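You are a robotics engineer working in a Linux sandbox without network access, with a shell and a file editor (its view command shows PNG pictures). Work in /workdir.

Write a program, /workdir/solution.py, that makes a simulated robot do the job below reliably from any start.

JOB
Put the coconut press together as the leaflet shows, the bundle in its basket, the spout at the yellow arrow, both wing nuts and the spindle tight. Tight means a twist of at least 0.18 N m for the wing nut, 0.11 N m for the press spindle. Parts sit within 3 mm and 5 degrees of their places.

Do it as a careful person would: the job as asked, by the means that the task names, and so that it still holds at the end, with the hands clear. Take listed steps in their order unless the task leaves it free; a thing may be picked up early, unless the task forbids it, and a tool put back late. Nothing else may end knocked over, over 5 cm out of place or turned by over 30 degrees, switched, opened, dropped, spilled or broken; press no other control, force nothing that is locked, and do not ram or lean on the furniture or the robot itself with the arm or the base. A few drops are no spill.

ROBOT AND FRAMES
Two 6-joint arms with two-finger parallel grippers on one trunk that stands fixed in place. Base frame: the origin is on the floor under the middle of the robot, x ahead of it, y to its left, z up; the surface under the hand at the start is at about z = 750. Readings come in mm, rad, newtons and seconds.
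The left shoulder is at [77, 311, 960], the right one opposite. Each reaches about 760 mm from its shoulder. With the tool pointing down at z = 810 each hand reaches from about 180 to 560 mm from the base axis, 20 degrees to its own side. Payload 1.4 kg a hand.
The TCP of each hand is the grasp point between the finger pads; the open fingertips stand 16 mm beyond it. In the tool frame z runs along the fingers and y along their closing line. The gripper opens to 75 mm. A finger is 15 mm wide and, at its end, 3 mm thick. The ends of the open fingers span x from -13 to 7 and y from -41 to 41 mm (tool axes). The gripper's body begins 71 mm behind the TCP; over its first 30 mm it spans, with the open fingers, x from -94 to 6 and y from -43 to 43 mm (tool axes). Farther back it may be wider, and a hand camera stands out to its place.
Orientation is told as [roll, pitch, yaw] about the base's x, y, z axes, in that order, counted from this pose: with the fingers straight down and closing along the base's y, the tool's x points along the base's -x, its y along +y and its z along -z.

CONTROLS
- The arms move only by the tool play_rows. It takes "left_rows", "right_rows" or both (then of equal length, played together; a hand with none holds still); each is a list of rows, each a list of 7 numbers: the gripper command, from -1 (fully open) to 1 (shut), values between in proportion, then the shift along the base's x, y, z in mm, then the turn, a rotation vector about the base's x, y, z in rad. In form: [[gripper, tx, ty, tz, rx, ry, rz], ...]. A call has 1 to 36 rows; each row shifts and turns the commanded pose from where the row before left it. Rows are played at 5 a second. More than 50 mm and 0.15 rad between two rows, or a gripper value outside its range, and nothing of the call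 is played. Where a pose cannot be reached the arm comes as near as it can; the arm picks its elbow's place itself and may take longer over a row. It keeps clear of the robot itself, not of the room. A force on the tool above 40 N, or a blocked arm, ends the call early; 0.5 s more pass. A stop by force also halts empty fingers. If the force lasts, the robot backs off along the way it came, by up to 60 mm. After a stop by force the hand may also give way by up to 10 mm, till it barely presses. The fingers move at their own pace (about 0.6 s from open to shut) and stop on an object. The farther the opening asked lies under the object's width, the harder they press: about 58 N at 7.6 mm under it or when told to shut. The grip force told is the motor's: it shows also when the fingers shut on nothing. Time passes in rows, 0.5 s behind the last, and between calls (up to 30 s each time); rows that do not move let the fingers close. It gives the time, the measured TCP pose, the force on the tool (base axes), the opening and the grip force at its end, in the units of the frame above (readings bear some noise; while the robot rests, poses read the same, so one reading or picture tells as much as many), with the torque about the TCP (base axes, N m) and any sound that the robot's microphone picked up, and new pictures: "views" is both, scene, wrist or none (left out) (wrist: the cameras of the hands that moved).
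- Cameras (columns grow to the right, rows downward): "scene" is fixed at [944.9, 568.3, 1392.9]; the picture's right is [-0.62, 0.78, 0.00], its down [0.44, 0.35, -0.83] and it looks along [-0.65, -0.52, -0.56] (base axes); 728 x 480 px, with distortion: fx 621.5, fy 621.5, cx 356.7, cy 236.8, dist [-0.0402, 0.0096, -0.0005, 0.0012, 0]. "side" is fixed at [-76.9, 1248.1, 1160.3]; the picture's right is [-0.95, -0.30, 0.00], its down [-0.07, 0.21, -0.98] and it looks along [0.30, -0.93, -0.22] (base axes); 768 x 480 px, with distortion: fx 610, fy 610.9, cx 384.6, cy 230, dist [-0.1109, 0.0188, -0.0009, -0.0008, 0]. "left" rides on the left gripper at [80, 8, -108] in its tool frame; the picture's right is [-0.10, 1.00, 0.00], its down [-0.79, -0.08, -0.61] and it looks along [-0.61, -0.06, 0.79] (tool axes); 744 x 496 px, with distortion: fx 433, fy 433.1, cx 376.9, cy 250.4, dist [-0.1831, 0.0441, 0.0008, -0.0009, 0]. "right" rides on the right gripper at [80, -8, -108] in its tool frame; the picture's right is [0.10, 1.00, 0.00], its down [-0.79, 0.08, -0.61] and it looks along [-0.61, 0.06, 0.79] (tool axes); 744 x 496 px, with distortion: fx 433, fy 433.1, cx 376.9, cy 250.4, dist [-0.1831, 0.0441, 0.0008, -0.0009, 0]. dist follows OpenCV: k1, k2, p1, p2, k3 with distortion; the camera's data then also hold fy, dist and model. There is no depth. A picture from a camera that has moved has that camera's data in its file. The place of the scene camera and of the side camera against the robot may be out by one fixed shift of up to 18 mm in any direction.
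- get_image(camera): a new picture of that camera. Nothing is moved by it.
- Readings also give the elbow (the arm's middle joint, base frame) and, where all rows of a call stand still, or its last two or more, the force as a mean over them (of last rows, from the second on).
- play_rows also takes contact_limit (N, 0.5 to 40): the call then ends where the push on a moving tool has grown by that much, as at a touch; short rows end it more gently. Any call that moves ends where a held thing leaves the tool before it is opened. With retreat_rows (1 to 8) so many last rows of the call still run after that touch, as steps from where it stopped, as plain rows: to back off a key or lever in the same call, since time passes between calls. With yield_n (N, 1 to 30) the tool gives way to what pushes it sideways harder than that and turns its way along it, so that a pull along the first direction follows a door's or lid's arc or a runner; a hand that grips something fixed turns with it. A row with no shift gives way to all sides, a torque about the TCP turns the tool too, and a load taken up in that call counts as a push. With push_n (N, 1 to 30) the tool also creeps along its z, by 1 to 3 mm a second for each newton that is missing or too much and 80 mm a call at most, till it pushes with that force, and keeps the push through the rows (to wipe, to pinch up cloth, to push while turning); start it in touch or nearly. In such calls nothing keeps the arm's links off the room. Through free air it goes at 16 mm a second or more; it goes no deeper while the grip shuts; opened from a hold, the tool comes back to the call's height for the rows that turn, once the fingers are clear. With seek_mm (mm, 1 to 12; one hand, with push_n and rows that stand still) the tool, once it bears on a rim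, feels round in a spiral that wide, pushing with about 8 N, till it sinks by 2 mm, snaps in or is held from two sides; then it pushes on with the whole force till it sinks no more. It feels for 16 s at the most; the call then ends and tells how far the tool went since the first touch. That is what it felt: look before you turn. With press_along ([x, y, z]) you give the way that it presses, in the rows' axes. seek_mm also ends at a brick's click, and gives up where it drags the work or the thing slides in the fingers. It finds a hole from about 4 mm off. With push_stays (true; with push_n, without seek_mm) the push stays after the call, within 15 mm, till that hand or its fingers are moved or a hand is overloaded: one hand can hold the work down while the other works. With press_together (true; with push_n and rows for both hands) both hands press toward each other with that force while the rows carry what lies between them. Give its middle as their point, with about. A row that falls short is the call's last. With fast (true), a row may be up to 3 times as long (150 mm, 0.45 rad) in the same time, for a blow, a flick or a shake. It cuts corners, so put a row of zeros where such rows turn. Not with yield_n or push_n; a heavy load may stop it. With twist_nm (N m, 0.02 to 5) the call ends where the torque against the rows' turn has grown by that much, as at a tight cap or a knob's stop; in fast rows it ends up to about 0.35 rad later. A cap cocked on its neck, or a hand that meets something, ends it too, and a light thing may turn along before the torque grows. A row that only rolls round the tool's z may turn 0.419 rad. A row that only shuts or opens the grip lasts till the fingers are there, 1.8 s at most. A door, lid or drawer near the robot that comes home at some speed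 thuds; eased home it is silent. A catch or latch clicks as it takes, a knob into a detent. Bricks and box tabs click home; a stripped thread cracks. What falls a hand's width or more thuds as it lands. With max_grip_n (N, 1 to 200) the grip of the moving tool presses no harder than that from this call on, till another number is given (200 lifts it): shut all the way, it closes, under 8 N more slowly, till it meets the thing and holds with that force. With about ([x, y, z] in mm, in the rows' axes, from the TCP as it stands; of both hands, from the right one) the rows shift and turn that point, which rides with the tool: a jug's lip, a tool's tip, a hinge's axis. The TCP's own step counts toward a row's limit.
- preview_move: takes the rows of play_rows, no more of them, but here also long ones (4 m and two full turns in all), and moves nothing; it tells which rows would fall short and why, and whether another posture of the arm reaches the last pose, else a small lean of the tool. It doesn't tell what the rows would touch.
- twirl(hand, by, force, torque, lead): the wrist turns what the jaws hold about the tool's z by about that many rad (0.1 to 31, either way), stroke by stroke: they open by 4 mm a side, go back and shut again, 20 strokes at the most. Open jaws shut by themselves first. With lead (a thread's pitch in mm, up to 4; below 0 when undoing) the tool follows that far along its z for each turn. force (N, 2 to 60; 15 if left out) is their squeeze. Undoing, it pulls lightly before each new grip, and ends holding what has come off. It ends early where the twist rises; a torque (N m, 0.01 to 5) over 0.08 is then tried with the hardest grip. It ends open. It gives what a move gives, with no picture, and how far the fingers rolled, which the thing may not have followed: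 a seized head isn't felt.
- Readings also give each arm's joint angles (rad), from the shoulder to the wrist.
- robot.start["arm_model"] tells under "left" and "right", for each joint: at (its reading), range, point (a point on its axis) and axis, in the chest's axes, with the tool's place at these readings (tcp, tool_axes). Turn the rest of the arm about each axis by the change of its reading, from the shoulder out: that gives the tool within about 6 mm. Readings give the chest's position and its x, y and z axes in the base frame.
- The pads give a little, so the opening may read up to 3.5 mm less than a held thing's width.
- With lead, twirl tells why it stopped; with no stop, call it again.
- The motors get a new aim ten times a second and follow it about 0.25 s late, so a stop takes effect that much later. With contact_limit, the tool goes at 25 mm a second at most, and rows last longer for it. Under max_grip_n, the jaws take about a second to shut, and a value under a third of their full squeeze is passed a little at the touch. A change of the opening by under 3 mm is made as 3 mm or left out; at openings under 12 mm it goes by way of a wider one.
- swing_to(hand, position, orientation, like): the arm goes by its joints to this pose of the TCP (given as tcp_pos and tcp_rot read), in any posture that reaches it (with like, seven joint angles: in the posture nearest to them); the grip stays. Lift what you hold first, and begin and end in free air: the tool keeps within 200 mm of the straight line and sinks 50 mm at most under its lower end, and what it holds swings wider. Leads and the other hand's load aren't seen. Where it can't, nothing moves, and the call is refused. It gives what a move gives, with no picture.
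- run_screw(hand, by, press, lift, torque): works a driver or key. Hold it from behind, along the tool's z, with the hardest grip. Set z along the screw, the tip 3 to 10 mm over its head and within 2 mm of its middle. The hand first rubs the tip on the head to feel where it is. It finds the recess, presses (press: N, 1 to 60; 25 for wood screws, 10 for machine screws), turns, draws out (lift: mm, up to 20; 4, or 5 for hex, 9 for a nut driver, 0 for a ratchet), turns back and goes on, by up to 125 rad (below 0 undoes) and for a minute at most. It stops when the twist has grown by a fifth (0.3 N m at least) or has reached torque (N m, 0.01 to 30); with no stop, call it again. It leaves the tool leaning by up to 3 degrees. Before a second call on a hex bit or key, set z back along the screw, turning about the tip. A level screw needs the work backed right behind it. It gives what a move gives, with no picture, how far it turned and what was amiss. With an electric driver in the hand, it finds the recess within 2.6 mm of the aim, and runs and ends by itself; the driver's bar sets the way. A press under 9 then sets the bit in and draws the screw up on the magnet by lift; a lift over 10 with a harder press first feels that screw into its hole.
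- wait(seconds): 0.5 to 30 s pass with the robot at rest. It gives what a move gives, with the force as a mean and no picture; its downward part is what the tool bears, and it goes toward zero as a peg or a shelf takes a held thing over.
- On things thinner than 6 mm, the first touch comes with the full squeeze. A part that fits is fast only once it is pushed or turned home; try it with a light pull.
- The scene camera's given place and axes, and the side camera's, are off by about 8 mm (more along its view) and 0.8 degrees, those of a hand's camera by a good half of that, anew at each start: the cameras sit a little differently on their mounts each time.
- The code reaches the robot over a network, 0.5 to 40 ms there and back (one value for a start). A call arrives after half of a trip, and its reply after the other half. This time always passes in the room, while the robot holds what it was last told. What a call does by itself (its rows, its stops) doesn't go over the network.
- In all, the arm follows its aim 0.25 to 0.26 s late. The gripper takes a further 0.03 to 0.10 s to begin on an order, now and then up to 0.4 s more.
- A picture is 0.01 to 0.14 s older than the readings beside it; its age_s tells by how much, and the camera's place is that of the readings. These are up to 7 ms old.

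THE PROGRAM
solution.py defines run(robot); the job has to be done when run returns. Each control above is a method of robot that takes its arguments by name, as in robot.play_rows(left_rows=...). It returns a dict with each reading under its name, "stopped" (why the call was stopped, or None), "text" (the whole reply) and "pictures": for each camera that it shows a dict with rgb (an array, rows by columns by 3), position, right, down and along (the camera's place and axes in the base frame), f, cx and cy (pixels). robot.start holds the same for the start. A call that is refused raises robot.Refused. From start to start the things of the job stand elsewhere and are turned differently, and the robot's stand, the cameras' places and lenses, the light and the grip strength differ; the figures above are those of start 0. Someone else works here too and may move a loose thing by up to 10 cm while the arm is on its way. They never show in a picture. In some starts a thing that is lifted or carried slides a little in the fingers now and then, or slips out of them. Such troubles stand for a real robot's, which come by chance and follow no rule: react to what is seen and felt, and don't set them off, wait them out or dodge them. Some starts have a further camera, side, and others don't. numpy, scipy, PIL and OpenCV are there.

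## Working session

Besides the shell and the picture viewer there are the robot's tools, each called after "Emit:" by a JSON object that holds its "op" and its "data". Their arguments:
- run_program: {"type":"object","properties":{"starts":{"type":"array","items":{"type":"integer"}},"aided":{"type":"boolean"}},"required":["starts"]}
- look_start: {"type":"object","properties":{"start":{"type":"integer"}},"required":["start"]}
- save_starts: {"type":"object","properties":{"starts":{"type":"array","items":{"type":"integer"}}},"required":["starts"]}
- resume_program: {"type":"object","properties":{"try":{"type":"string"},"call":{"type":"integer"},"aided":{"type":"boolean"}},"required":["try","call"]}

Start 0 reads:
t: 0.0
left_tcp_pos: [265.4, 458.4, 974.2]
left_tcp_rot: [0.007, 0.005, 0.003]
left_ft_force: [0.0, -0.4, -0.5]
left_wrist_torque: [0.0, -0.01, 0.0]
left_grip_width: 74.9
left_grip_force: 0.0
left_joint angles: [-0.562, 0.089, 0.0, 1.756, 1.297, 1.58, -0.559]
left_elbow: [96.9, 323.0, 1223.0]
right_tcp_pos: [260.5, -469.2, 1026.7]
right_tcp_rot: [-0.012, 0.0, -0.002]
right_ft_force: [0.6, 1.0, -0.5]
right_wrist_torque: [-0.03, 0.0, 0.01]
right_grip_width: 74.9
right_grip_force: 0.0
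right_joint angles: [-0.599, 0.103, 0.0, 1.531, 1.501, 1.581, -0.599]
right_elbow: [99.2, -327.0, 1222.9]
chest position: [-0.0, 0.0, 960.1]
chest axes: [[1.0, 0.0, 0.0], [0.0, 1.0, 0.0], [0.0, 0.0, 1.0]]
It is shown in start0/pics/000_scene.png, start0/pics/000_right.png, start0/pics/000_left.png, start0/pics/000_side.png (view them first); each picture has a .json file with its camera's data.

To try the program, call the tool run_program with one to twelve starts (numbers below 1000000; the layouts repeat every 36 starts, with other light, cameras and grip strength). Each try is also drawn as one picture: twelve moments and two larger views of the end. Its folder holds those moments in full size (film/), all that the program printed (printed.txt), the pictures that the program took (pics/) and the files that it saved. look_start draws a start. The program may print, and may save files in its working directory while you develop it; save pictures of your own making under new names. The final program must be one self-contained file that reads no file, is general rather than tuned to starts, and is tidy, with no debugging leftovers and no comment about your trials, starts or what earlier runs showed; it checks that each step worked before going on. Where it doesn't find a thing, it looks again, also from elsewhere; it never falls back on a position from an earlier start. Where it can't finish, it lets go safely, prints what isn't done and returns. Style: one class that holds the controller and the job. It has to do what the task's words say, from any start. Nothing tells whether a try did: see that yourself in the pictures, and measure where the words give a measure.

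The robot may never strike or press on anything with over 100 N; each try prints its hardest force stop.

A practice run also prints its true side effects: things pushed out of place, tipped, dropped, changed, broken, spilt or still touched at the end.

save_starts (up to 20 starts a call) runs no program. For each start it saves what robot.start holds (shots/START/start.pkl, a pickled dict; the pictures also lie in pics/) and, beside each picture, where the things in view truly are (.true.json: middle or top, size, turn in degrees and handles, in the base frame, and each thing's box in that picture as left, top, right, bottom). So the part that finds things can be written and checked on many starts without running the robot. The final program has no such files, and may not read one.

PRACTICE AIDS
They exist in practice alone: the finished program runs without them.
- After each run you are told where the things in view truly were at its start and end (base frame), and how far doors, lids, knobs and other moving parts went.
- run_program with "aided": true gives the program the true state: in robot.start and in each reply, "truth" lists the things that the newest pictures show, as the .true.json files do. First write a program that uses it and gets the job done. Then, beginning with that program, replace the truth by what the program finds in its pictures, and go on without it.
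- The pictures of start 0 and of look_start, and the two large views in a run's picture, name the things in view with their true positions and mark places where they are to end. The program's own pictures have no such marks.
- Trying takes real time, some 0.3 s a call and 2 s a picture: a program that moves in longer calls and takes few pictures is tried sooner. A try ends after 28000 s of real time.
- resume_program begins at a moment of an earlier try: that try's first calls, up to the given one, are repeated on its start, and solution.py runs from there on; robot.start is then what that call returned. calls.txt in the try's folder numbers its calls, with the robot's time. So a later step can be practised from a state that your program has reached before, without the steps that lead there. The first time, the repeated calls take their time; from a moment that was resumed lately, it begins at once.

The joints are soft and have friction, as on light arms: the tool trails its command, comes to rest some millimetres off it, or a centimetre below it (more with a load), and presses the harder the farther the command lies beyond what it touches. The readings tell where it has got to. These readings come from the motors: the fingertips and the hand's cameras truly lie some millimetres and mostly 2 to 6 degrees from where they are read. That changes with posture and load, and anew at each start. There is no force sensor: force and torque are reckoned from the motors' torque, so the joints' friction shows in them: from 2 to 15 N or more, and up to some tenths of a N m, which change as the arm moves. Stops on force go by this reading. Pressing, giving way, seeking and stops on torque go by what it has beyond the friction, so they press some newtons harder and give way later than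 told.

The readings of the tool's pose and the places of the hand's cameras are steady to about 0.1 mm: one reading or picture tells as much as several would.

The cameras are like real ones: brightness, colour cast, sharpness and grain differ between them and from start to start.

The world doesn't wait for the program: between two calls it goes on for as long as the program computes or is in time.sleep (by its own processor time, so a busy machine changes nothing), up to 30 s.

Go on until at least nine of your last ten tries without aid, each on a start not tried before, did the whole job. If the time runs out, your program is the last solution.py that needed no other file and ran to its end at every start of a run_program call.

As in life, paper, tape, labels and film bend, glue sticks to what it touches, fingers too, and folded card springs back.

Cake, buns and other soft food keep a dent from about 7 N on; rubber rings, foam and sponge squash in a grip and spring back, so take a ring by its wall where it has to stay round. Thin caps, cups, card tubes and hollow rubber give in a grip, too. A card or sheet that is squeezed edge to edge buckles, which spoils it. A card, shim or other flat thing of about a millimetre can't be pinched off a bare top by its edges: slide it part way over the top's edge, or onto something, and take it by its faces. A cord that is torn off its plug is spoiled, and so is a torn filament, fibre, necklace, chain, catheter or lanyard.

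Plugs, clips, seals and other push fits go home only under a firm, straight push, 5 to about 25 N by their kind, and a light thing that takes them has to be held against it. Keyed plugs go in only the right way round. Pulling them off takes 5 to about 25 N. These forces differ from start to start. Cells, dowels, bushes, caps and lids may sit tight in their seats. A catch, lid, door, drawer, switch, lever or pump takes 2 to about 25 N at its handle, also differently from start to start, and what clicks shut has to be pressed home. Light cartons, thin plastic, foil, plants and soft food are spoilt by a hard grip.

```bash
cd /workdir; ls -laR . | head -50; cat start0/pics/*.json; nproc; free -g; python3 -c "import cv2,scipy,numpy;print(cv2.__version__,scipy.__version__,numpy.__version__)"; pip list 2>/dev/null | head -80
```

```text
.:
total 16
drwxr-xr-x  4 agent agent 4096 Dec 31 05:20 .
drwxr-xr-x 22 root  root  4096 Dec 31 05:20 ..
drwxr-xr-x  2 agent agent 4096 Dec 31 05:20 pics
drwxr-xr-x  3 agent agent 4096 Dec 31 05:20 start0

./pics:
total 8
drwxr-xr-x 2 agent agent 4096 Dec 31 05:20 .
drwxr-xr-x 4 agent agent 4096 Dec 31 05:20 ..

./start0:
total 12
drwxr-xr-x 3 agent agent 4096 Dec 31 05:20 .
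drwxr-xr-x 4 agent agent 4096 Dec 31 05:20 ..
drwxr-xr-x 2 agent agent 4096 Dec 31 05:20 pics

./start0/pics:
total 1880
drwxr-xr-x 2 agent agent   4096 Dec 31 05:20 .
drwxr-xr-x 3 agent agent   4096 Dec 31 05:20 ..
-rw-r--r-- 1 agent agent    274 Jan  1  1970 000_left.json
-rw-r--r-- 1 agent agent 445404 Jan  1  1970 000_left.png
-rw-r--r-- 1 agent agent    276 Jan  1  1970 000_right.json
-rw-r--r-- 1 agent agent 399895 Jan  1  1970 000_right.png
-rw-r--r-- 1 agent agent    275 Jan  1  1970 000_scene.json
-rw-r--r-- 1 agent agent 551526 Jan  1  1970 000_scene.png
-rw-r--r-- 1 agent agent    278 Jan  1  1970 000_side.json
-rw-r--r-- 1 agent agent 499618 Jan  1  1970 000_side.png
{"position": [185.3, 465.3, 1081.0], "right": [0.0941, 0.9956, 0.0052], "down": [0.7906, -0.078, 0.6073], "along": [0.605, -0.0531, -0.7945], "f": 433.0, "cx": 376.9, "cy": 250.4, "fy": 433.1, "dist": [-0.1831, 0.0441, 0.0008, -0.0009, 0], "model": "radial", "age_s": 0.049}{"position": [180.1, -476.1, 1135.4], "right": [-0.097, 0.9952, -0.0126], "down": [0.7877, 0.0846, 0.6103], "along": [0.6084, 0.0493, -0.7921], "f": 433.0, "cx": 376.9, "cy": 250.4, "fy": 433.1, "dist": [-0.1831, 0.0441, 0.0008, -0.0009, 0], "model": "radial", "age_s": 0.029}{"position": [944.9, 568.3, 1392.9], "right": [-0.6239, 0.7815, 0.0], "down": [0.4364, 0.3484, -0.8296], "along": [-0.6483, -0.5176, -0.5584], "f": 621.5, "cx": 356.7, "cy": 236.8, "fy": 621.5, "dist": [-0.0402, 0.0096, -0.0005, 0.0012, 0], "model": "radial", "age_s": 0.056}{"position": [-76.9, 1248.1, 1160.3], "right": [-0.9525, -0.3045, 0.0], "down": [-0.0669, 0.2092, -0.9756], "along": [0.2971, -0.9293, -0.2196], "f": 610.0, "cx": 384.6, "cy": 230.0, "fy": 610.9, "dist": [-0.1109, 0.0188, -0.0009, -0.0008, 0], "model": "radial", "age_s": 0.089}2
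               total        used        free      shared  buff/cache   available
Mem:               3           0           3           0           0           3
Swap:              0           0           0
4.12.0 1.16.1 2.3.5
```

View /workdir/start0/pics/000_scene.png

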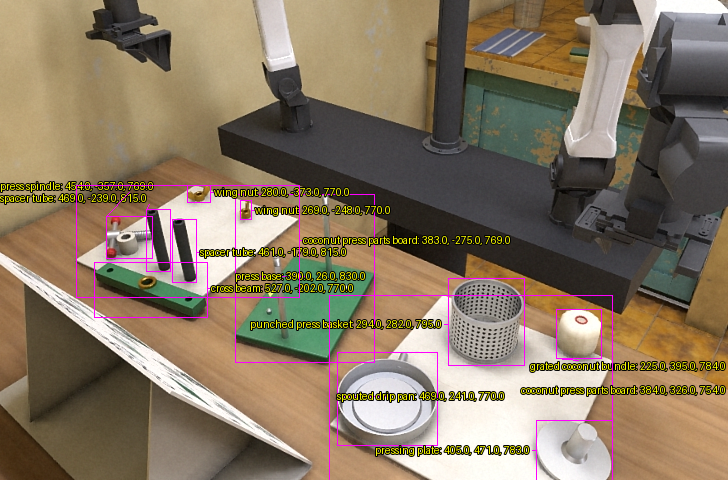

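View /workdir/start0/pics/000_right.png

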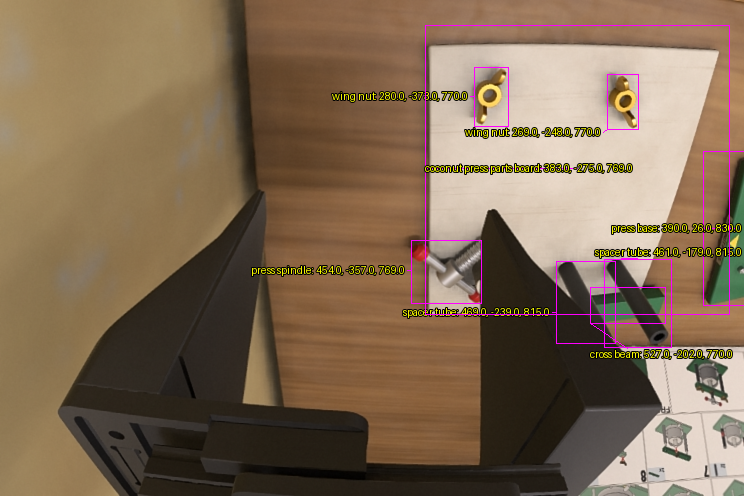

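View /workdir/start0/pics/000_left.png

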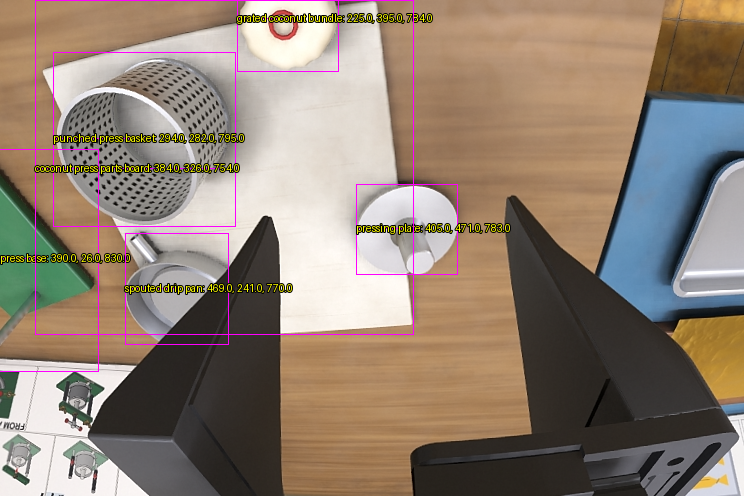

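View /workdir/start0/pics/000_side.png

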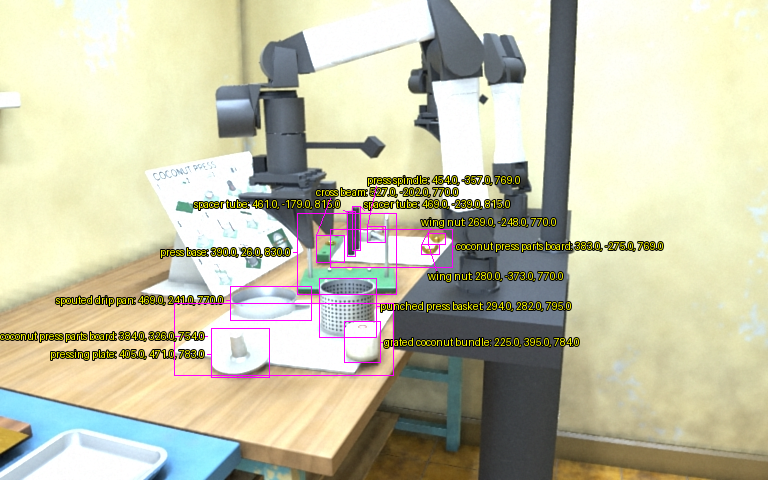

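Emit:
{"op": "save_starts", "data": {"starts": [0,1,2,3,4,5,6,7,8,9,10,11,12,13,14,15,16,17]}}

```text
shots/0: start.pkl, pics/000_scene.true.json, pics/000_right.true.json, pics/000_left.true.json, pics/000_side.true.json
shots/1: start.pkl, pics/000_scene.true.json, pics/000_right.true.json, pics/000_left.true.json, pics/000_side.true.json
shots/2: start.pkl, pics/000_scene.true.json, pics/000_right.true.json, pics/000_left.true.json, pics/000_side.true.json
shots/3: start.pkl, pics/000_scene.true.json, pics/000_right.true.json, pics/000_left.true.json, pics/000_side.true.json
shots/4: start.pkl, pics/000_scene.true.json, pics/000_right.true.json, pics/000_left.true.json, pics/000_side.true.json
shots/5: start.pkl, pics/000_scene.true.json, pics/000_right.true.json, pics/000_left.true.json, pics/000_side.true.json
shots/6: start.pkl, pics/000_scene.true.json, pics/000_right.true.json, pics/000_left.true.json, pics/000_side.true.json
shots/7: start.pkl, pics/000_scene.true.json, pics/000_right.true.json, pics/000_left.true.json, pics/000_side.true.json
shots/8: start.pkl, pics/000_scene.true.json, pics/000_right.true.json, pics/000_left.true.json, pics/000_side.true.json
shots/9: start.pkl, pics/000_scene.true.json, pics/000_right.true.json, pics/000_left.true.json, pics/000_side.true.json
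shots/10: start.pkl, pics/000_scene.true.json, pics/000_right.true.json, pics/000_left.true.json, pics/000_side.true.json
shots/11: start.pkl, pics/000_scene.true.json, pics/000_right.true.json, pics/000_left.true.json, pics/000_side.true.json
shots/12: start.pkl, pics/000_scene.true.json, pics/000_right.true.json, pics/000_left.true.json, pics/000_side.true.json
shots/13: start.pkl, pics/000_scene.true.json, pics/000_right.true.json, pics/000_left.true.json, pics/000_side.true.json
shots/14: start.pkl, pics/000_scene.true.json, pics/000_right.true.json, pics/000_left.true.json, pics/000_side.true.json
shots/15: start.pkl, pics/000_scene.true.json, pics/000_right.true.json, pics/000_left.true.json, pics/000_side.true.json
shots/16: start.pkl, pics/000_scene.true.json, pics/000_right.true.json, pics/000_left.true.json, pics/000_side.true.json
shots/17: start.pkl, pics/000_scene.true.json, pics/000_right.true.json, pics/000_left.true.json, pics/000_side.true.json
```

Emit:
{"op": "save_starts", "data": {"starts": [18,19,20,21,22,23,24,25,26,27,28,29,30,31,32,33,34,35]}}

```text
shots/18: start.pkl, pics/000_scene.true.json, pics/000_right.true.json, pics/000_left.true.json, pics/000_side.true.json
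shots/19: start.pkl, pics/000_scene.true.json, pics/000_right.true.json, pics/000_left.true.json, pics/000_side.true.json
shots/20: start.pkl, pics/000_scene.true.json, pics/000_right.true.json, pics/000_left.true.json, pics/000_side.true.json
shots/21: start.pkl, pics/000_scene.true.json, pics/000_right.true.json, pics/000_left.true.json, pics/000_side.true.json
shots/22: start.pkl, pics/000_scene.true.json, pics/000_right.true.json, pics/000_left.true.json, pics/000_side.true.json
shots/23: start.pkl, pics/000_scene.true.json, pics/000_right.true.json, pics/000_left.true.json, pics/000_side.true.json
shots/24: start.pkl, pics/000_scene.true.json, pics/000_right.true.json, pics/000_left.true.json, pics/000_side.true.json
shots/25: start.pkl, pics/000_scene.true.json, pics/000_right.true.json, pics/000_left.true.json, pics/000_side.true.json
shots/26: start.pkl, pics/000_scene.true.json, pics/000_right.true.json, pics/000_left.true.json, pics/000_side.true.json
shots/27: start.pkl, pics/000_scene.true.json, pics/000_right.true.json, pics/000_left.true.json, pics/000_side.true.json
shots/28: start.pkl, pics/000_scene.true.json, pics/000_right.true.json, pics/000_left.true.json, pics/000_side.true.json
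shots/29: start.pkl, pics/000_scene.true.json, pics/000_right.true.json, pics/000_left.true.json, pics/000_side.true.json
shots/30: start.pkl, pics/000_scene.true.json, pics/000_right.true.json, pics/000_left.true.json, pics/000_side.true.json
shots/31: start.pkl, pics/000_scene.true.json, pics/000_right.true.json, pics/000_left.true.json, pics/000_side.true.json
shots/32: start.pkl, pics/000_scene.true.json, pics/000_right.true.json, pics/000_left.true.json, pics/000_side.true.json
shots/33: start.pkl, pics/000_scene.true.json, pics/000_right.true.json, pics/000_left.true.json, pics/000_side.true.json
shots/34: start.pkl, pics/000_scene.true.json, pics/000_right.true.json, pics/000_left.true.json, pics/000_side.true.json
shots/35: start.pkl, pics/000_scene.true.json, pics/000_right.true.json, pics/000_left.true.json, pics/000_side.true.json
```

```bash
cd /workdir; ls -la shots/0 shots/0/pics; python3 -c "
import json,pickle
for t in json.load(open('shots/0/pics/000_scene.true.json')): print(t)
d=pickle.load(open('shots/0/start.pkl','rb'))
for k,v in d.items():
    if k!='pictures': print(k,':',v)
for k,v in d['pictures'].items(): print(k,{a:b for a,b in v.items() if a!='rgb'})
"; cat shots/0/pics/000_scene.true.json
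```

```text
shots/0:
total 4284
drwxr-xr-x  3 agent agent    4096 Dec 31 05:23 .
drwxr-xr-x 38 agent agent    4096 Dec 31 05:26 ..
drwxr-xr-x  2 agent agent    4096 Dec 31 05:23 pics
-rw-r--r--  1 agent agent 4373839 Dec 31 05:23 start.pkl

shots/0/pics:
total 1924
drwxr-xr-x 2 agent agent   4096 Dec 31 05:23 .
drwxr-xr-x 3 agent agent   4096 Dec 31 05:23 ..
-rw-r--r-- 1 agent agent    274 Jan  1  1970 000_left.json
-rw-r--r-- 1 agent agent 457016 Jan  1  1970 000_left.png
-rw-r--r-- 1 agent agent   2097 Jan  1  1970 000_left.true.json
-rw-r--r-- 1 agent agent    276 Jan  1  1970 000_right.json
-rw-r--r-- 1 agent agent 407251 Jan  1  1970 000_right.png
-rw-r--r-- 1 agent agent   2159 Jan  1  1970 000_right.true.json
-rw-r--r-- 1 agent agent    275 Jan  1  1970 000_scene.json
-rw-r--r-- 1 agent agent 555471 Jan  1  1970 000_scene.png
-rw-r--r-- 1 agent agent   2305 Jan  1  1970 000_scene.true.json
-rw-r--r-- 1 agent agent    278 Jan  1  1970 000_side.json
-rw-r--r-- 1 agent agent 503628 Jan  1  1970 000_side.png
-rw-r--r-- 1 agent agent   2307 Jan  1  1970 000_side.true.json
time_s
things
stopped : None
text : t: 0.0
left_tcp_pos: [265.4, 458.4, 974.2]
left_tcp_rot: [0.007, 0.005, 0.003]
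left_ft_force: [0.0, -0.4, -0.5]
left_wrist_torque: [0.0, -0.01, 0.0]
left_grip_width: 74.9
left_grip_force: 0.0
left_joint angles: [-0.562, 0.089, 0.0, 1.756, 1.297, 1.58, -0.559]
left_elbow: [96.9, 323.0, 1223.0]
right_tcp_pos: [260.5, -469.2, 1026.7]
right_tcp_rot: [-0.012, 0.0, -0.002]
right_ft_force: [0.6, 1.0, -0.5]
right_wrist_torque: [-0.03, 0.0, 0.01]
right_grip_width: 74.9
right_grip_force: 0.0
right_joint angles: [-0.599, 0.103, 0.0, 1.531, 1.501, 1.581, -0.599]
right_elbow: [99.2, -327.0, 1222.9]
chest position: [-0.0, 0.0, 960.1]
chest axes: [[1.0, 0.0, 0.0], [0.0, 1.0, 0.0], [0.0, 0.0, 1.0]]
t : 0.0
left_tcp_pos : [265.4, 458.4, 974.2]
left_tcp_rot : [0.007, 0.005, 0.003]
left_ft_force : [0.0, -0.4, -0.5]
left_wrist_torque : [0.0, -0.01, 0.0]
left_grip_width : 74.9
left_grip_force : 0.0
left_joint angles : [-0.562, 0.089, 0.0, 1.756, 1.297, 1.58, -0.559]
left_elbow : [96.9, 323.0, 1223.0]
right_tcp_pos : [260.5, -469.2, 1026.7]
right_tcp_rot : [-0.012, 0.0, -0.002]
right_ft_force : [0.6, 1.0, -0.5]
right_wrist_torque : [-0.03, 0.0, 0.01]
right_grip_width : 74.9
right_grip_force : 0.0
right_joint angles : [-0.599, 0.103, 0.0, 1.531, 1.501, 1.581, -0.599]
right_elbow : [99.2, -327.0, 1222.9]
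chest position : [-0.0, 0.0, 960.1]
chest axes : [[1.0, 0.0, 0.0], [0.0, 1.0, 0.0], [0.0, 0.0, 1.0]]
arm_model : {'left': {'at': [-0.56112, 0.08954, 0.0, 1.7558, 1.2973, 1.57917, -0.55851], 'range': [[-2.58309, 3.01942], [-1.53589, 2.05949], [0.0, 0.0], [0.03491, 3.05433], [-1.53589, 1.53589], [0.03491, 3.10669], [-2.05949, 2.05949]], 'point': [[60.0, 300.0, -40.9], [76.9, 310.6, 0.0], [76.9, 310.6, 0.0], [96.9, 323.2, 262.9], [310.4, 457.4, 254.3], [343.7, 478.4, 180.2], [310.1, 457.6, 145.0]], 'axis': [[0.0, 0.0, -1.0], [-0.5322, 0.8466, 0.0], [0.0, 0.0, 0.0], [-0.5322, 0.8466, 0.0], [-0.5322, 0.8466, 0.0], [0.8466, 0.5322, -0.0009], [0.0053, -0.0066, 1.0]], 'slides': [False, False, False, False, False, False, False], 'tcp': [265.4, 458.3, 14.2], 'tool_axes': [[-1.0, -0.0027, 0.0053], [-0.0027, 1.0, 0.0067], [-0.0053, 0.0066, -1.0]]}, 'right': {'at': [-0.59917, 0.10385, 0.0, 1.53065, 1.50063, 1.58162, -0.59812], 'range': [[-2.58309, 3.01942], [-1.53589, 2.05949], [0.0, 0.0], [0.03491, 3.05433], [-1.53589, 1.53589], [0.03491, 3.10669], [-2.05949, 2.05949]], 'point': [[60.0, -300.0, -40.9], [76.5, -311.3, 0.0], [76.5, -311.3, 0.0], [99.1, -326.7, 262.6], [304.2, -466.7, 306.9], [337.2, -489.3, 233.1], [304.5, -467.5, 197.6]], 'axis': [[0.0, 0.0, 1.0], [0.564, 0.8258, 0.0], [0.0, 0.0, 0.0], [0.564, 0.8258, 0.0], [0.564, 0.8258, 0.0], [-0.8258, 0.5639, -0.0066], [-0.0007, -0.0126, -0.9999]], 'slides': [False, False, False, False, False, False, False], 'tcp': [260.5, -469.1, 66.6], 'tool_axes': [[-1.0, 0.0012, 0.0007], [0.0012, 0.9999, -0.0126], [-0.0007, -0.0126, -0.9999]]}}
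scene {'position': array([ 944.9,  568.3, 1392.9]), 'right': array([-0.6239,  0.7815,  0.    ]), 'down': array([ 0.4364,  0.3484, -0.8296]), 'along': array([-0.6483, -0.5176, -0.5584]), 'f': 621.5, 'cx': 356.7, 'cy': 236.8, 'fy': 621.5, 'dist': array([-0.0402,  0.0096, -0.0005,  0.0012,  0.    ]), 'model': 'radial', 'age_s': 0.056}
right {'position': array([ 180.1, -476.1, 1135.4]), 'right': array([-0.097 ,  0.9952, -0.0126]), 'down': array([0.7877, 0.0846, 0.6103]), 'along': array([ 0.6084,  0.0493, -0.7921]), 'f': 433.0, 'cx': 376.9, 'cy': 250.4, 'fy': 433.1, 'dist': array([-0.1831,  0.0441,  0.0008, -0.0009,  0.    ]), 'model': 'radial', 'age_s': 0.029}
left {'position': array([ 185.3,  465.3, 1081. ]), 'right': array([0.0941, 0.9956, 0.0052]), 'down': array([ 0.7906, -0.078 ,  0.6073]), 'along': array([ 0.605 , -0.0531, -0.7945]), 'f': 433.0, 'cx': 376.9, 'cy': 250.4, 'fy': 433.1, 'dist': array([-0.1831,  0.0441,  0.0008, -0.0009,  0.    ]), 'model': 'radial', 'age_s': 0.049}
side {'position': array([ -76.9, 1248.1, 1160.3]), 'right': array([-0.9525, -0.3045,  0.    ]), 'down': array([-0.0669,  0.2092, -0.9756]), 'along': array([ 0.2971, -0.9293, -0.2196]), 'f': 610.0, 'cx': 384.6, 'cy': 230.0, 'fy': 610.9, 'dist': array([-0.1109,  0.0188, -0.0009, -0.0008,  0.    ]), 'model': 'radial', 'age_s': 0.089}
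{"time_s": 0.0, "things": [{"name": "press base", "centre": [390.0, 26.0, 830.0], "size": [210.0, 150.0, 161.0], "yaw": 18.0, "tilt": 0, "foot_top_z": [750.0, 911.0], "box": [235, 194, 374, 362]}, {"name": "spouted drip pan", "centre": [469.0, 241.0, 770.0], "size": [128.0, 153.0, 24.0], "yaw": -70.0, "tilt": 0, "foot_top_z": [758.0, 782.0], "box": [337, 352, 437, 445]}, {"name": "punched press basket", "centre": [294.0, 282.0, 795.0], "size": [100.0, 100.0, 75.0], "yaw": 101.0, "tilt": 0, "foot_top_z": [758.0, 833.0], "box": [448, 278, 524, 365]}, {"name": "grated coconut bundle", "centre": [225.0, 395.0, 784.0], "size": [56.0, 56.0, 52.0], "yaw": -132.0, "tilt": 0, "foot_top_z": [758.0, 810.0], "box": [556, 309, 601, 358]}, {"name": "pressing plate", "centre": [405.0, 471.0, 783.0], "size": [90.0, 90.0, 51.0], "yaw": 98.0, "tilt": 10, "foot_top_z": [749.0, 816.0], "box": [536, 420, 612, 484]}, {"name": "spacer tube", "centre": [461.0, -179.0, 815.0], "size": [20.0, 19.0, 114.0], "yaw": -83.0, "tilt": 0, "foot_top_z": [758.0, 872.0], "box": [172, 219, 196, 282]}, {"name": "spacer tube", "centre": [469.0, -239.0, 815.0], "size": [20.0, 19.0, 114.0], "yaw": -83.0, "tilt": 0, "foot_top_z": [758.0, 872.0], "box": [146, 209, 170, 271]}, {"name": "cross beam", "centre": [527.0, -202.0, 770.0], "size": [210.0, 32.0, 24.0], "yaw": -79.0, "tilt": 0, "foot_top_z": [758.0, 782.0], "box": [94, 262, 207, 317]}, {"name": "wing nut", "centre": [269.0, -248.0, 770.0], "size": [50.0, 20.0, 24.0], "yaw": -149.0, "tilt": 0, "foot_top_z": [758.0, 782.0], "box": [240, 200, 251, 219]}, {"name": "wing nut", "centre": [280.0, -373.0, 770.0], "size": [50.0, 20.0, 24.0], "yaw": 165.0, "tilt": 0, "foot_top_z": [758.0, 782.0], "box": [187, 185, 210, 202]}, {"name": "press spindle", "centre": [454.0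, -357.0, 769.0], "size": [112.0, 24.0, 82.0], "yaw": 51.0, "tilt": 86, "foot_top_z": [749.0, 788.0], "box": [106, 216, 152, 258]}, {"name": "coconut press parts board", "centre": [384.0, 326.0, 754.0], "size": [270.0, 310.0, 8.0], "yaw": -86.0, "tilt": 0, "foot_top_z": [750.0, 758.0], "box": [329, 295, 612, 485]}, {"name": "coconut press parts board", "centre": [383.0, -275.0, 769.0], "size": [270.0, 310.0, 38.0], "yaw": -83.0, "tilt": 0, "foot_top_z": [750.0, 788.0], "box": [76, 185, 299, 297]}]}
```

```bash
cd /workdir; mkdir -p tools tmp; cat > tools/truth.py <<'E'
import json,glob,pickle
def things(s):
    out=[]
    for f in sorted(glob.glob(f'/workdir/shots/{s}/pics/*.true.json')):
        for t in json.load(open(f))['things']:
            if not any(o['name']==t['name'] and o['centre']==t['centre'] for o in out): out.append(t)
    return out
def start(s): return pickle.load(open(f'/workdir/shots/{s}/start.pkl','rb'))
E
cd tools; python3 -c "
from truth import *
names=['press base','spouted drip pan','punched press basket','grated coconut bundle','pressing plate','spacer tube','cross beam','wing nut','press spindle']
for n in names[:1]+['spouted drip pan']:
  print(n)
  for s in range(36):
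    print(s,[ (t['centre'],t['size'],t['yaw'],t['tilt']) for t in things(s) if t['name']==n])
print(set(t['name'] for s in range(36) for t in things(s)))
for s in range(36):
    d=start(s); print(s,list(d['pictures']),d['pictures']['scene']['position'],d['pictures']['scene']['rgb'].shape,d['pictures']['left']['rgb'].shape,d['pictures']['left']['f'],d['left_tcp_pos'],d['right_tcp_pos'],d['chest position'])
"
cd ..; python3 -c "
import cv2,numpy as np
for k in range(3):
    ims=[cv2.resize(cv2.imread(f'shots/{s}/pics/000_scene.png'),(600,400)) for s in range(k*12,k*12+12)]
    cv2.imwrite(f'tmp/scenes{k}.jpg',np.vstack([np.hstack(ims[i*3:i*3+3]) for i in range(4)]))
"
```

```text
press base
0 [([390.0, 26.0, 830.0], [210.0, 150.0, 161.0], 18.0, 0)]
1 [([356.0, -33.0, 830.0], [210.0, 150.0, 161.0], -84.0, 0)]
2 [([359.0, 69.0, 830.0], [210.0, 150.0, 161.0], -83.0, 0)]
3 [([468.0, -100.0, 830.0], [210.0, 150.0, 161.0], -36.0, 0)]
4 [([419.0, -40.0, 830.0], [210.0, 150.0, 161.0], -174.0, 0)]
5 [([478.0, 78.0, 830.0], [210.0, 150.0, 161.0], 177.0, 0)]
6 [([437.0, -115.0, 830.0], [210.0, 150.0, 161.0], -57.0, 0)]
7 [([498.0, 36.0, 830.0], [210.0, 150.0, 161.0], -50.0, 0)]
8 [([513.0, 92.0, 830.0], [210.0, 150.0, 161.0], 40.0, 0)]
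9 [([414.0, -5.0, 830.0], [210.0, 150.0, 161.0], -175.0, 0)]
10 [([482.0, -29.0, 830.0], [210.0, 150.0, 161.0], -15.0, 0)]
11 [([367.0, -18.0, 830.0], [210.0, 150.0, 161.0], 77.0, 0)]
12 [([298.0, -60.0, 830.0], [210.0, 150.0, 161.0], -136.0, 0)]
13 [([441.0, 58.0, 830.0], [210.0, 150.0, 161.0], -37.0, 0)]
14 [([358.0, 46.0, 830.0], [210.0, 150.0, 161.0], -36.0, 0)]
15 [([444.0, 123.0, 830.0], [210.0, 150.0, 161.0], -5.0, 0)]
16 [([402.0, -311.0, 830.0], [210.0, 150.0, 161.0], 141.0, 0)]
17 [([326.0, 103.0, 830.0], [210.0, 150.0, 161.0], -74.0, 0)]
18 [([465.0, 44.0, 830.0], [210.0, 150.0, 161.0], 0.0, 0)]
19 [([541.0, -59.0, 830.0], [210.0, 150.0, 161.0], -176.0, 0)]
20 [([475.0, 87.0, 830.0], [210.0, 150.0, 161.0], -90.0, 0)]
21 [([477.0, 37.0, 830.0], [210.0, 150.0, 161.0], -11.0, 0)]
22 [([474.0, -164.0, 830.0], [210.0, 150.0, 161.0], 11.0, 0)]
23 [([537.0, 10.0, 830.0], [210.0, 150.0, 161.0], 176.0, 0)]
24 [([359.0, -78.0, 830.0], [210.0, 150.0, 161.0], 97.0, 0)]
25 [([400.0, 4.0, 830.0], [210.0, 150.0, 161.0], 21.0, 0)]
26 [([358.0, 44.0, 830.0], [210.0, 150.0, 161.0], -173.0, 0)]
27 [([416.0, 46.0, 830.0], [210.0, 150.0, 161.0], -93.0, 0)]
28 [([439.0, 23.0, 830.0], [210.0, 150.0, 161.0], -24.0, 0)]
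29 [([394.0, 10.0, 830.0], [210.0, 150.0, 161.0], -170.0, 0)]
30 [([430.0, -62.0, 830.0], [210.0, 150.0, 161.0], -59.0, 0)]
31 [([561.0, -71.0, 830.0], [210.0, 150.0, 161.0], 9.0, 0)]
32 [([568.0, -4.0, 830.0], [210.0, 150.0, 161.0], -1.0, 0)]
33 [([442.0, -59.0, 830.0], [210.0, 150.0, 161.0], 125.0, 0)]
34 [([507.0, 9.0, 830.0], [210.0, 150.0, 161.0], 80.0, 0)]
35 [([400.0, -38.0, 830.0], [210.0, 150.0, 161.0], 165.0, 0)]
spouted drip pan
0 [([469.0, 241.0, 770.0], [128.0, 153.0, 24.0], -70.0, 0)]
1 [([407.0, 287.0, 770.0], [128.0, 153.0, 24.0], -151.0, 0)]
2 [([485.0, 296.0, 770.0], [128.0, 153.0, 24.0], 103.0, 0)]
3 [([497.0, 121.0, 770.0], [128.0, 153.0, 24.0], 84.0, 0)]
4 [([458.0, 176.0, 770.0], [128.0, 153.0, 24.0], 67.0, 0)]
5 [([539.0, 349.0, 770.0], [128.0, 153.0, 24.0], -158.0, 0)]
6 [([519.0, 136.0, 770.0], [128.0, 153.0, 24.0], -160.0, 0)]
7 [([507.0, 263.0, 770.0], [128.0, 153.0, 24.0], -78.0, 0)]
8 [([621.0, 351.0, 770.0], [128.0, 153.0, 24.0], 116.0, 0)]
9 [([519.0, 238.0, 770.0], [128.0, 153.0, 24.0], -155.0, 0)]
10 [([579.0, 242.0, 770.0], [128.0, 153.0, 24.0], 62.0, 0)]
11 [([451.0, 297.0, 770.0], [128.0, 153.0, 24.0], -157.0, 0)]
12 [([426.0, 250.0, 770.0], [128.0, 153.0, 24.0], -153.0, 0)]
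13 [([436.0, 320.0, 770.0], [128.0, 153.0, 24.0], -159.0, 0)]
14 [([436.0, 305.0, 770.0], [128.0, 153.0, 24.0], -17.0, 0)]
15 [([572.0, 325.0, 770.0], [128.0, 153.0, 24.0], -164.0, 0)]
16 [([629.0, -136.0, 770.0], [128.0, 153.0, 24.0], 155.0, 0)]
17 [([515.0, 291.0, 770.0], [128.0, 153.0, 24.0], 180.0, 0)]
18 [([587.0, 244.0, 770.0], [128.0, 153.0, 24.0], 0.0, 0)]
19 [([551.0, 248.0, 770.0], [128.0, 153.0, 24.0], -154.0, 0)]
20 [([530.0, 292.0, 770.0], [128.0, 153.0, 24.0], -88.0, 0)]
21 [([541.0, 225.0, 770.0], [128.0, 153.0, 24.0], -101.0, 0)]
22 [([578.0, 60.0, 770.0], [128.0, 153.0, 24.0], -73.0, 0)]
23 [([517.0, 232.0, 770.0], [128.0, 153.0, 24.0], -163.0, 0)]
24 [([419.0, 157.0, 770.0], [128.0, 153.0, 24.0], -176.0, 0)]
25 [([461.0, 281.0, 770.0], [128.0, 153.0, 24.0], -161.0, 0)]
26 [([438.0, 300.0, 770.0], [128.0, 153.0, 24.0], 54.0, 0)]
27 [([500.0, 257.0, 770.0], [128.0, 153.0, 24.0], 177.0, 0)]
28 [([525.0, 293.0, 770.0], [128.0, 153.0, 24.0], -159.0, 0)]
29 [([532.0, 247.0, 770.0], [128.0, 153.0, 24.0], -158.0, 0)]
30 [([435.0, 183.0, 770.0], [128.0, 153.0, 24.0], -162.0, 0)]
31 [([540.0, 180.0, 770.0], [128.0, 153.0, 24.0], 111.0, 0)]
32 [([568.0, 260.0, 770.0], [128.0, 153.0, 24.0], -55.0, 0)]
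33 [([533.0, 229.0, 770.0], [128.0, 153.0, 24.0], -159.0, 0)]
34 [([538.0, 253.0, 770.0], [128.0, 153.0, 24.0], 75.0, 0)]
35 [([506.0, 196.0, 770.0], [128.0, 153.0, 24.0], -165.0, 0)]
{'narrow steel tray', 'spacer tube', 'coconut press leaflet', 'cross beam', 'wing nut', 'pressing plate', 'spouted drip pan', 'press base', 'punched press basket', 'grated coconut bundle', 'coconut press parts board', 'press spindle'}
0 ['scene', 'right', 'left', 'side'] [ 944.9  568.3 1392.9] (480, 728, 3) (496, 744, 3) 433.0 [265.4, 458.4, 974.2] [260.5, -469.2, 1026.7] [-0.0, 0.0, 960.1]
1 ['scene', 'right', 'left', 'side'] [ 759.4  403.  1605.3] (480, 728, 3) (496, 744, 3) 433.0 [261.5, 79.9, 1008.3] [236.5, -490.2, 972.6] [-0.0, -0.2, 959.9]
2 ['scene', 'right', 'left', 'side'] [ 671.5  751.3 1510.8] (480, 728, 3) (496, 744, 3) 433.0 [238.7, 487.7, 974.8] [282.0, -434.4, 973.1] [-0.0, -0.0, 960.0]
3 ['scene', 'right', 'left', 'side'] [ 859.6  294.8 1651. ] (480, 728, 3) (496, 744, 3) 433.0 [299.7, 399.7, 974.2] [338.9, -269.2, 975.8] [0.2, -0.1, 959.9]
4 ['scene', 'right', 'left', 'side'] [ 600.9  664.7 1490.8] (480, 728, 3) (496, 744, 3) 433.0 [266.4, 56.0, 1008.8] [223.6, -507.1, 974.1] [0.0, 0.0, 959.9]
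5 ['scene', 'right', 'left', 'side'] [ 588.3  825.4 1440.3] (480, 728, 3) (496, 744, 3) 433.0 [327.1, 219.4, 975.3] [281.5, -436.6, 1016.0] [-0.0, -0.1, 959.9]
6 ['scene', 'right', 'left', 'side'] [  80.1  426.  1744.4] (480, 728, 3) (496, 744, 3) 433.0 [268.5, 44.6, 976.6] [195.9, -522.5, 995.8] [-0.0, -0.1, 960.0]
7 ['scene', 'right', 'left', 'side'] [ 908.1  402.8 1703.7] (480, 728, 3) (496, 744, 3) 433.0 [248.7, 110.5, 1024.8] [310.5, -120.0, 975.7] [-0.0, 0.1, 960.1]
8 ['scene', 'right', 'left', 'side'] [ -57.1  784.9 1908.8] (480, 728, 3) (496, 744, 3) 433.0 [247.9, 480.0, 974.7] [275.1, -443.9, 972.9] [0.0, -0.0, 960.1]
9 ['scene', 'right', 'left', 'side'] [ 827.3  537.6 1596.7] (480, 728, 3) (496, 744, 3) 433.0 [287.6, 420.7, 974.2] [229.8, -500.1, 974.2] [-0.1, 0.1, 960.0]
10 ['scene', 'right', 'left', 'side'] [ 373.6  600.9 1655.5] (480, 728, 3) (496, 744, 3) 433.0 [280.3, 434.8, 972.6] [240.7, -487.7, 971.5] [0.0, 0.1, 959.9]
11 ['scene', 'right', 'left', 'side'] [-304.   652.2 1878.1] (480, 728, 3) (496, 744, 3) 433.0 [288.0, 425.9, 974.7] [333.2, -213.9, 997.1] [0.1, 0.1, 960.1]
12 ['scene', 'right', 'left', 'side'] [-157.4  466.3 1567.3] (480, 728, 3) (496, 744, 3) 433.0 [265.7, 57.9, 976.4] [211.7, -512.6, 973.9] [-0.1, -0.0, 960.1]
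13 ['scene', 'right', 'left', 'side'] [ 848.3  430.3 1656.9] (480, 728, 3) (496, 744, 3) 433.0 [295.1, 153.1, 975.7] [294.1, -157.6, 975.7] [-0.0, -0.1, 959.8]
14 ['scene', 'right', 'left', 'side'] [ 771.3  670.8 1501.6] (480, 728, 3) (496, 744, 3) 433.0 [312.5, 118.1, 975.9] [255.7, -476.8, 974.8] [-0.1, 0.0, 959.9]
15 ['scene', 'right', 'left', 'side'] [ 511.6  859.  1430. ] (480, 728, 3) (496, 744, 3) 433.0 [236.5, 493.2, 1004.9] [284.3, -429.8, 993.9] [0.1, -0.1, 959.9]
16 ['scene', 'right', 'left', 'side'] [ 725.   594.6 1978.6] (480, 728, 3) (496, 744, 3) 433.0 [316.6, 348.0, 974.2] [303.2, -446.3, 1018.0] [0.1, -0.0, 960.1]
17 ['scene', 'right', 'left', 'side'] [ 812.7  568.1 1500.4] (480, 728, 3) (496, 744, 3) 433.0 [295.1, 160.6, 1003.2] [286.0, -427.6, 972.4] [0.1, -0.0, 960.0]
18 ['scene', 'right', 'left', 'side'] [-188.3  989.5 2211.2] (480, 728, 3) (496, 744, 3) 433.0 [266.5, 462.4, 974.4] [261.1, -466.5, 973.8] [0.0, 0.3, 960.0]
19 ['scene', 'right', 'left', 'side'] [ 595.   724.5 1469.6] (480, 728, 3) (496, 744, 3) 433.0 [290.4, 422.1, 974.2] [329.0, -217.0, 975.7] [0.1, 0.2, 959.9]
20 ['scene', 'right', 'left', 'side'] [ -90.8 -316.5 1677.9] (480, 728, 3) (496, 744, 3) 433.0 [327.3, 219.0, 974.3] [283.5, -432.4, 971.2] [0.0, -0.1, 959.9]
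21 ['scene', 'right', 'left', 'side'] [ 285.9  577.9 1718.5] (480, 728, 3) (496, 744, 3) 433.0 [266.3, 454.6, 973.1] [257.5, -469.6, 972.8] [-0.0, 0.0, 960.0]
22 ['scene', 'right', 'left', 'side'] [ 985.7  353.4 1613.8] (480, 728, 3) (496, 744, 3) 433.0 [303.4, 388.5, 970.8] [199.3, -523.2, 975.7] [0.1, -0.1, 960.0]
23 ['scene', 'right', 'left', 'side'] [ 593.1  559.9 1716.3] (480, 728, 3) (496, 744, 3) 433.0 [300.9, 141.7, 975.6] [265.5, -463.4, 973.2] [0.1, 0.1, 960.0]
24 ['scene', 'right', 'left', 'side'] [ 723.2  601.7 1524. ] (480, 728, 3) (496, 744, 3) 433.0 [272.5, 24.5, 976.6] [331.2, -277.5, 1015.9] [-0.0, -0.1, 960.1]
25 ['scene', 'right', 'left', 'side'] [ 846.7  343.  1582.8] (480, 728, 3) (496, 744, 3) 433.0 [304.2, 141.2, 976.2] [258.6, -468.0, 999.1] [0.1, 0.0, 960.1]
26 ['scene', 'right', 'left', 'side'] [ 944.9  574.6 1431.2] (480, 728, 3) (496, 744, 3) 433.0 [305.6, 130.7, 999.6] [262.5, -463.2, 974.6] [0.0, 0.1, 960.1]
27 ['scene', 'right', 'left', 'side'] [ 614.7  801.2 1453.1] (480, 728, 3) (496, 744, 3) 433.0 [269.2, 451.9, 996.4] [295.1, -153.8, 1000.2] [-0.1, -0.1, 960.1]
28 ['scene', 'right', 'left', 'side'] [ 924.9  584.9 1500.7] (480, 728, 3) (496, 744, 3) 433.0 [300.5, 147.5, 975.6] [266.2, -456.9, 1025.9] [-0.1, -0.1, 960.0]
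29 ['scene', 'right', 'left', 'side'] [ 802.3 -456.6 1596.7] (480, 728, 3) (496, 744, 3) 433.0 [319.8, 94.8, 976.4] [253.1, -475.3, 1008.0] [0.0, 0.0, 959.9]
30 ['scene', 'right', 'left', 'side'] [ 776.9  146.7 1671.9] (480, 728, 3) (496, 744, 3) 433.0 [270.4, 41.8, 976.5] [231.0, -496.0, 1025.6] [-0.1, 0.0, 959.9]
31 ['scene', 'right', 'left', 'side'] [-112.4  572.  2036.4] (480, 728, 3) (496, 744, 3) 433.0 [298.5, 406.2, 972.9] [323.5, -225.0, 1013.9] [0.1, 0.0, 960.1]
32 ['scene', 'right', 'left', 'side'] [-354.6  924.6 2173. ] (480, 728, 3) (496, 744, 3) 433.0 [268.0, 458.9, 973.5] [258.6, -468.8, 974.6] [0.0, -0.0, 960.1]
33 ['scene', 'right', 'left', 'side'] [  52.3  895.  1858.4] (480, 728, 3) (496, 744, 3) 433.0 [285.9, 428.7, 973.7] [315.0, -237.0, 975.5] [0.1, 0.0, 960.0]
34 ['scene', 'right', 'left', 'side'] [-221.7  689.3 1986.3] (480, 728, 3) (496, 744, 3) 433.0 [259.2, 468.6, 973.4] [268.5, -458.5, 974.5] [0.1, -0.1, 960.0]
35 ['scene', 'right', 'left', 'side'] [ 557.   486.6 1647. ] (480, 728, 3) (496, 744, 3) 433.0 [287.0, 425.9, 1001.3] [232.9, -498.4, 974.3] [-0.0, -0.0, 960.1]
```

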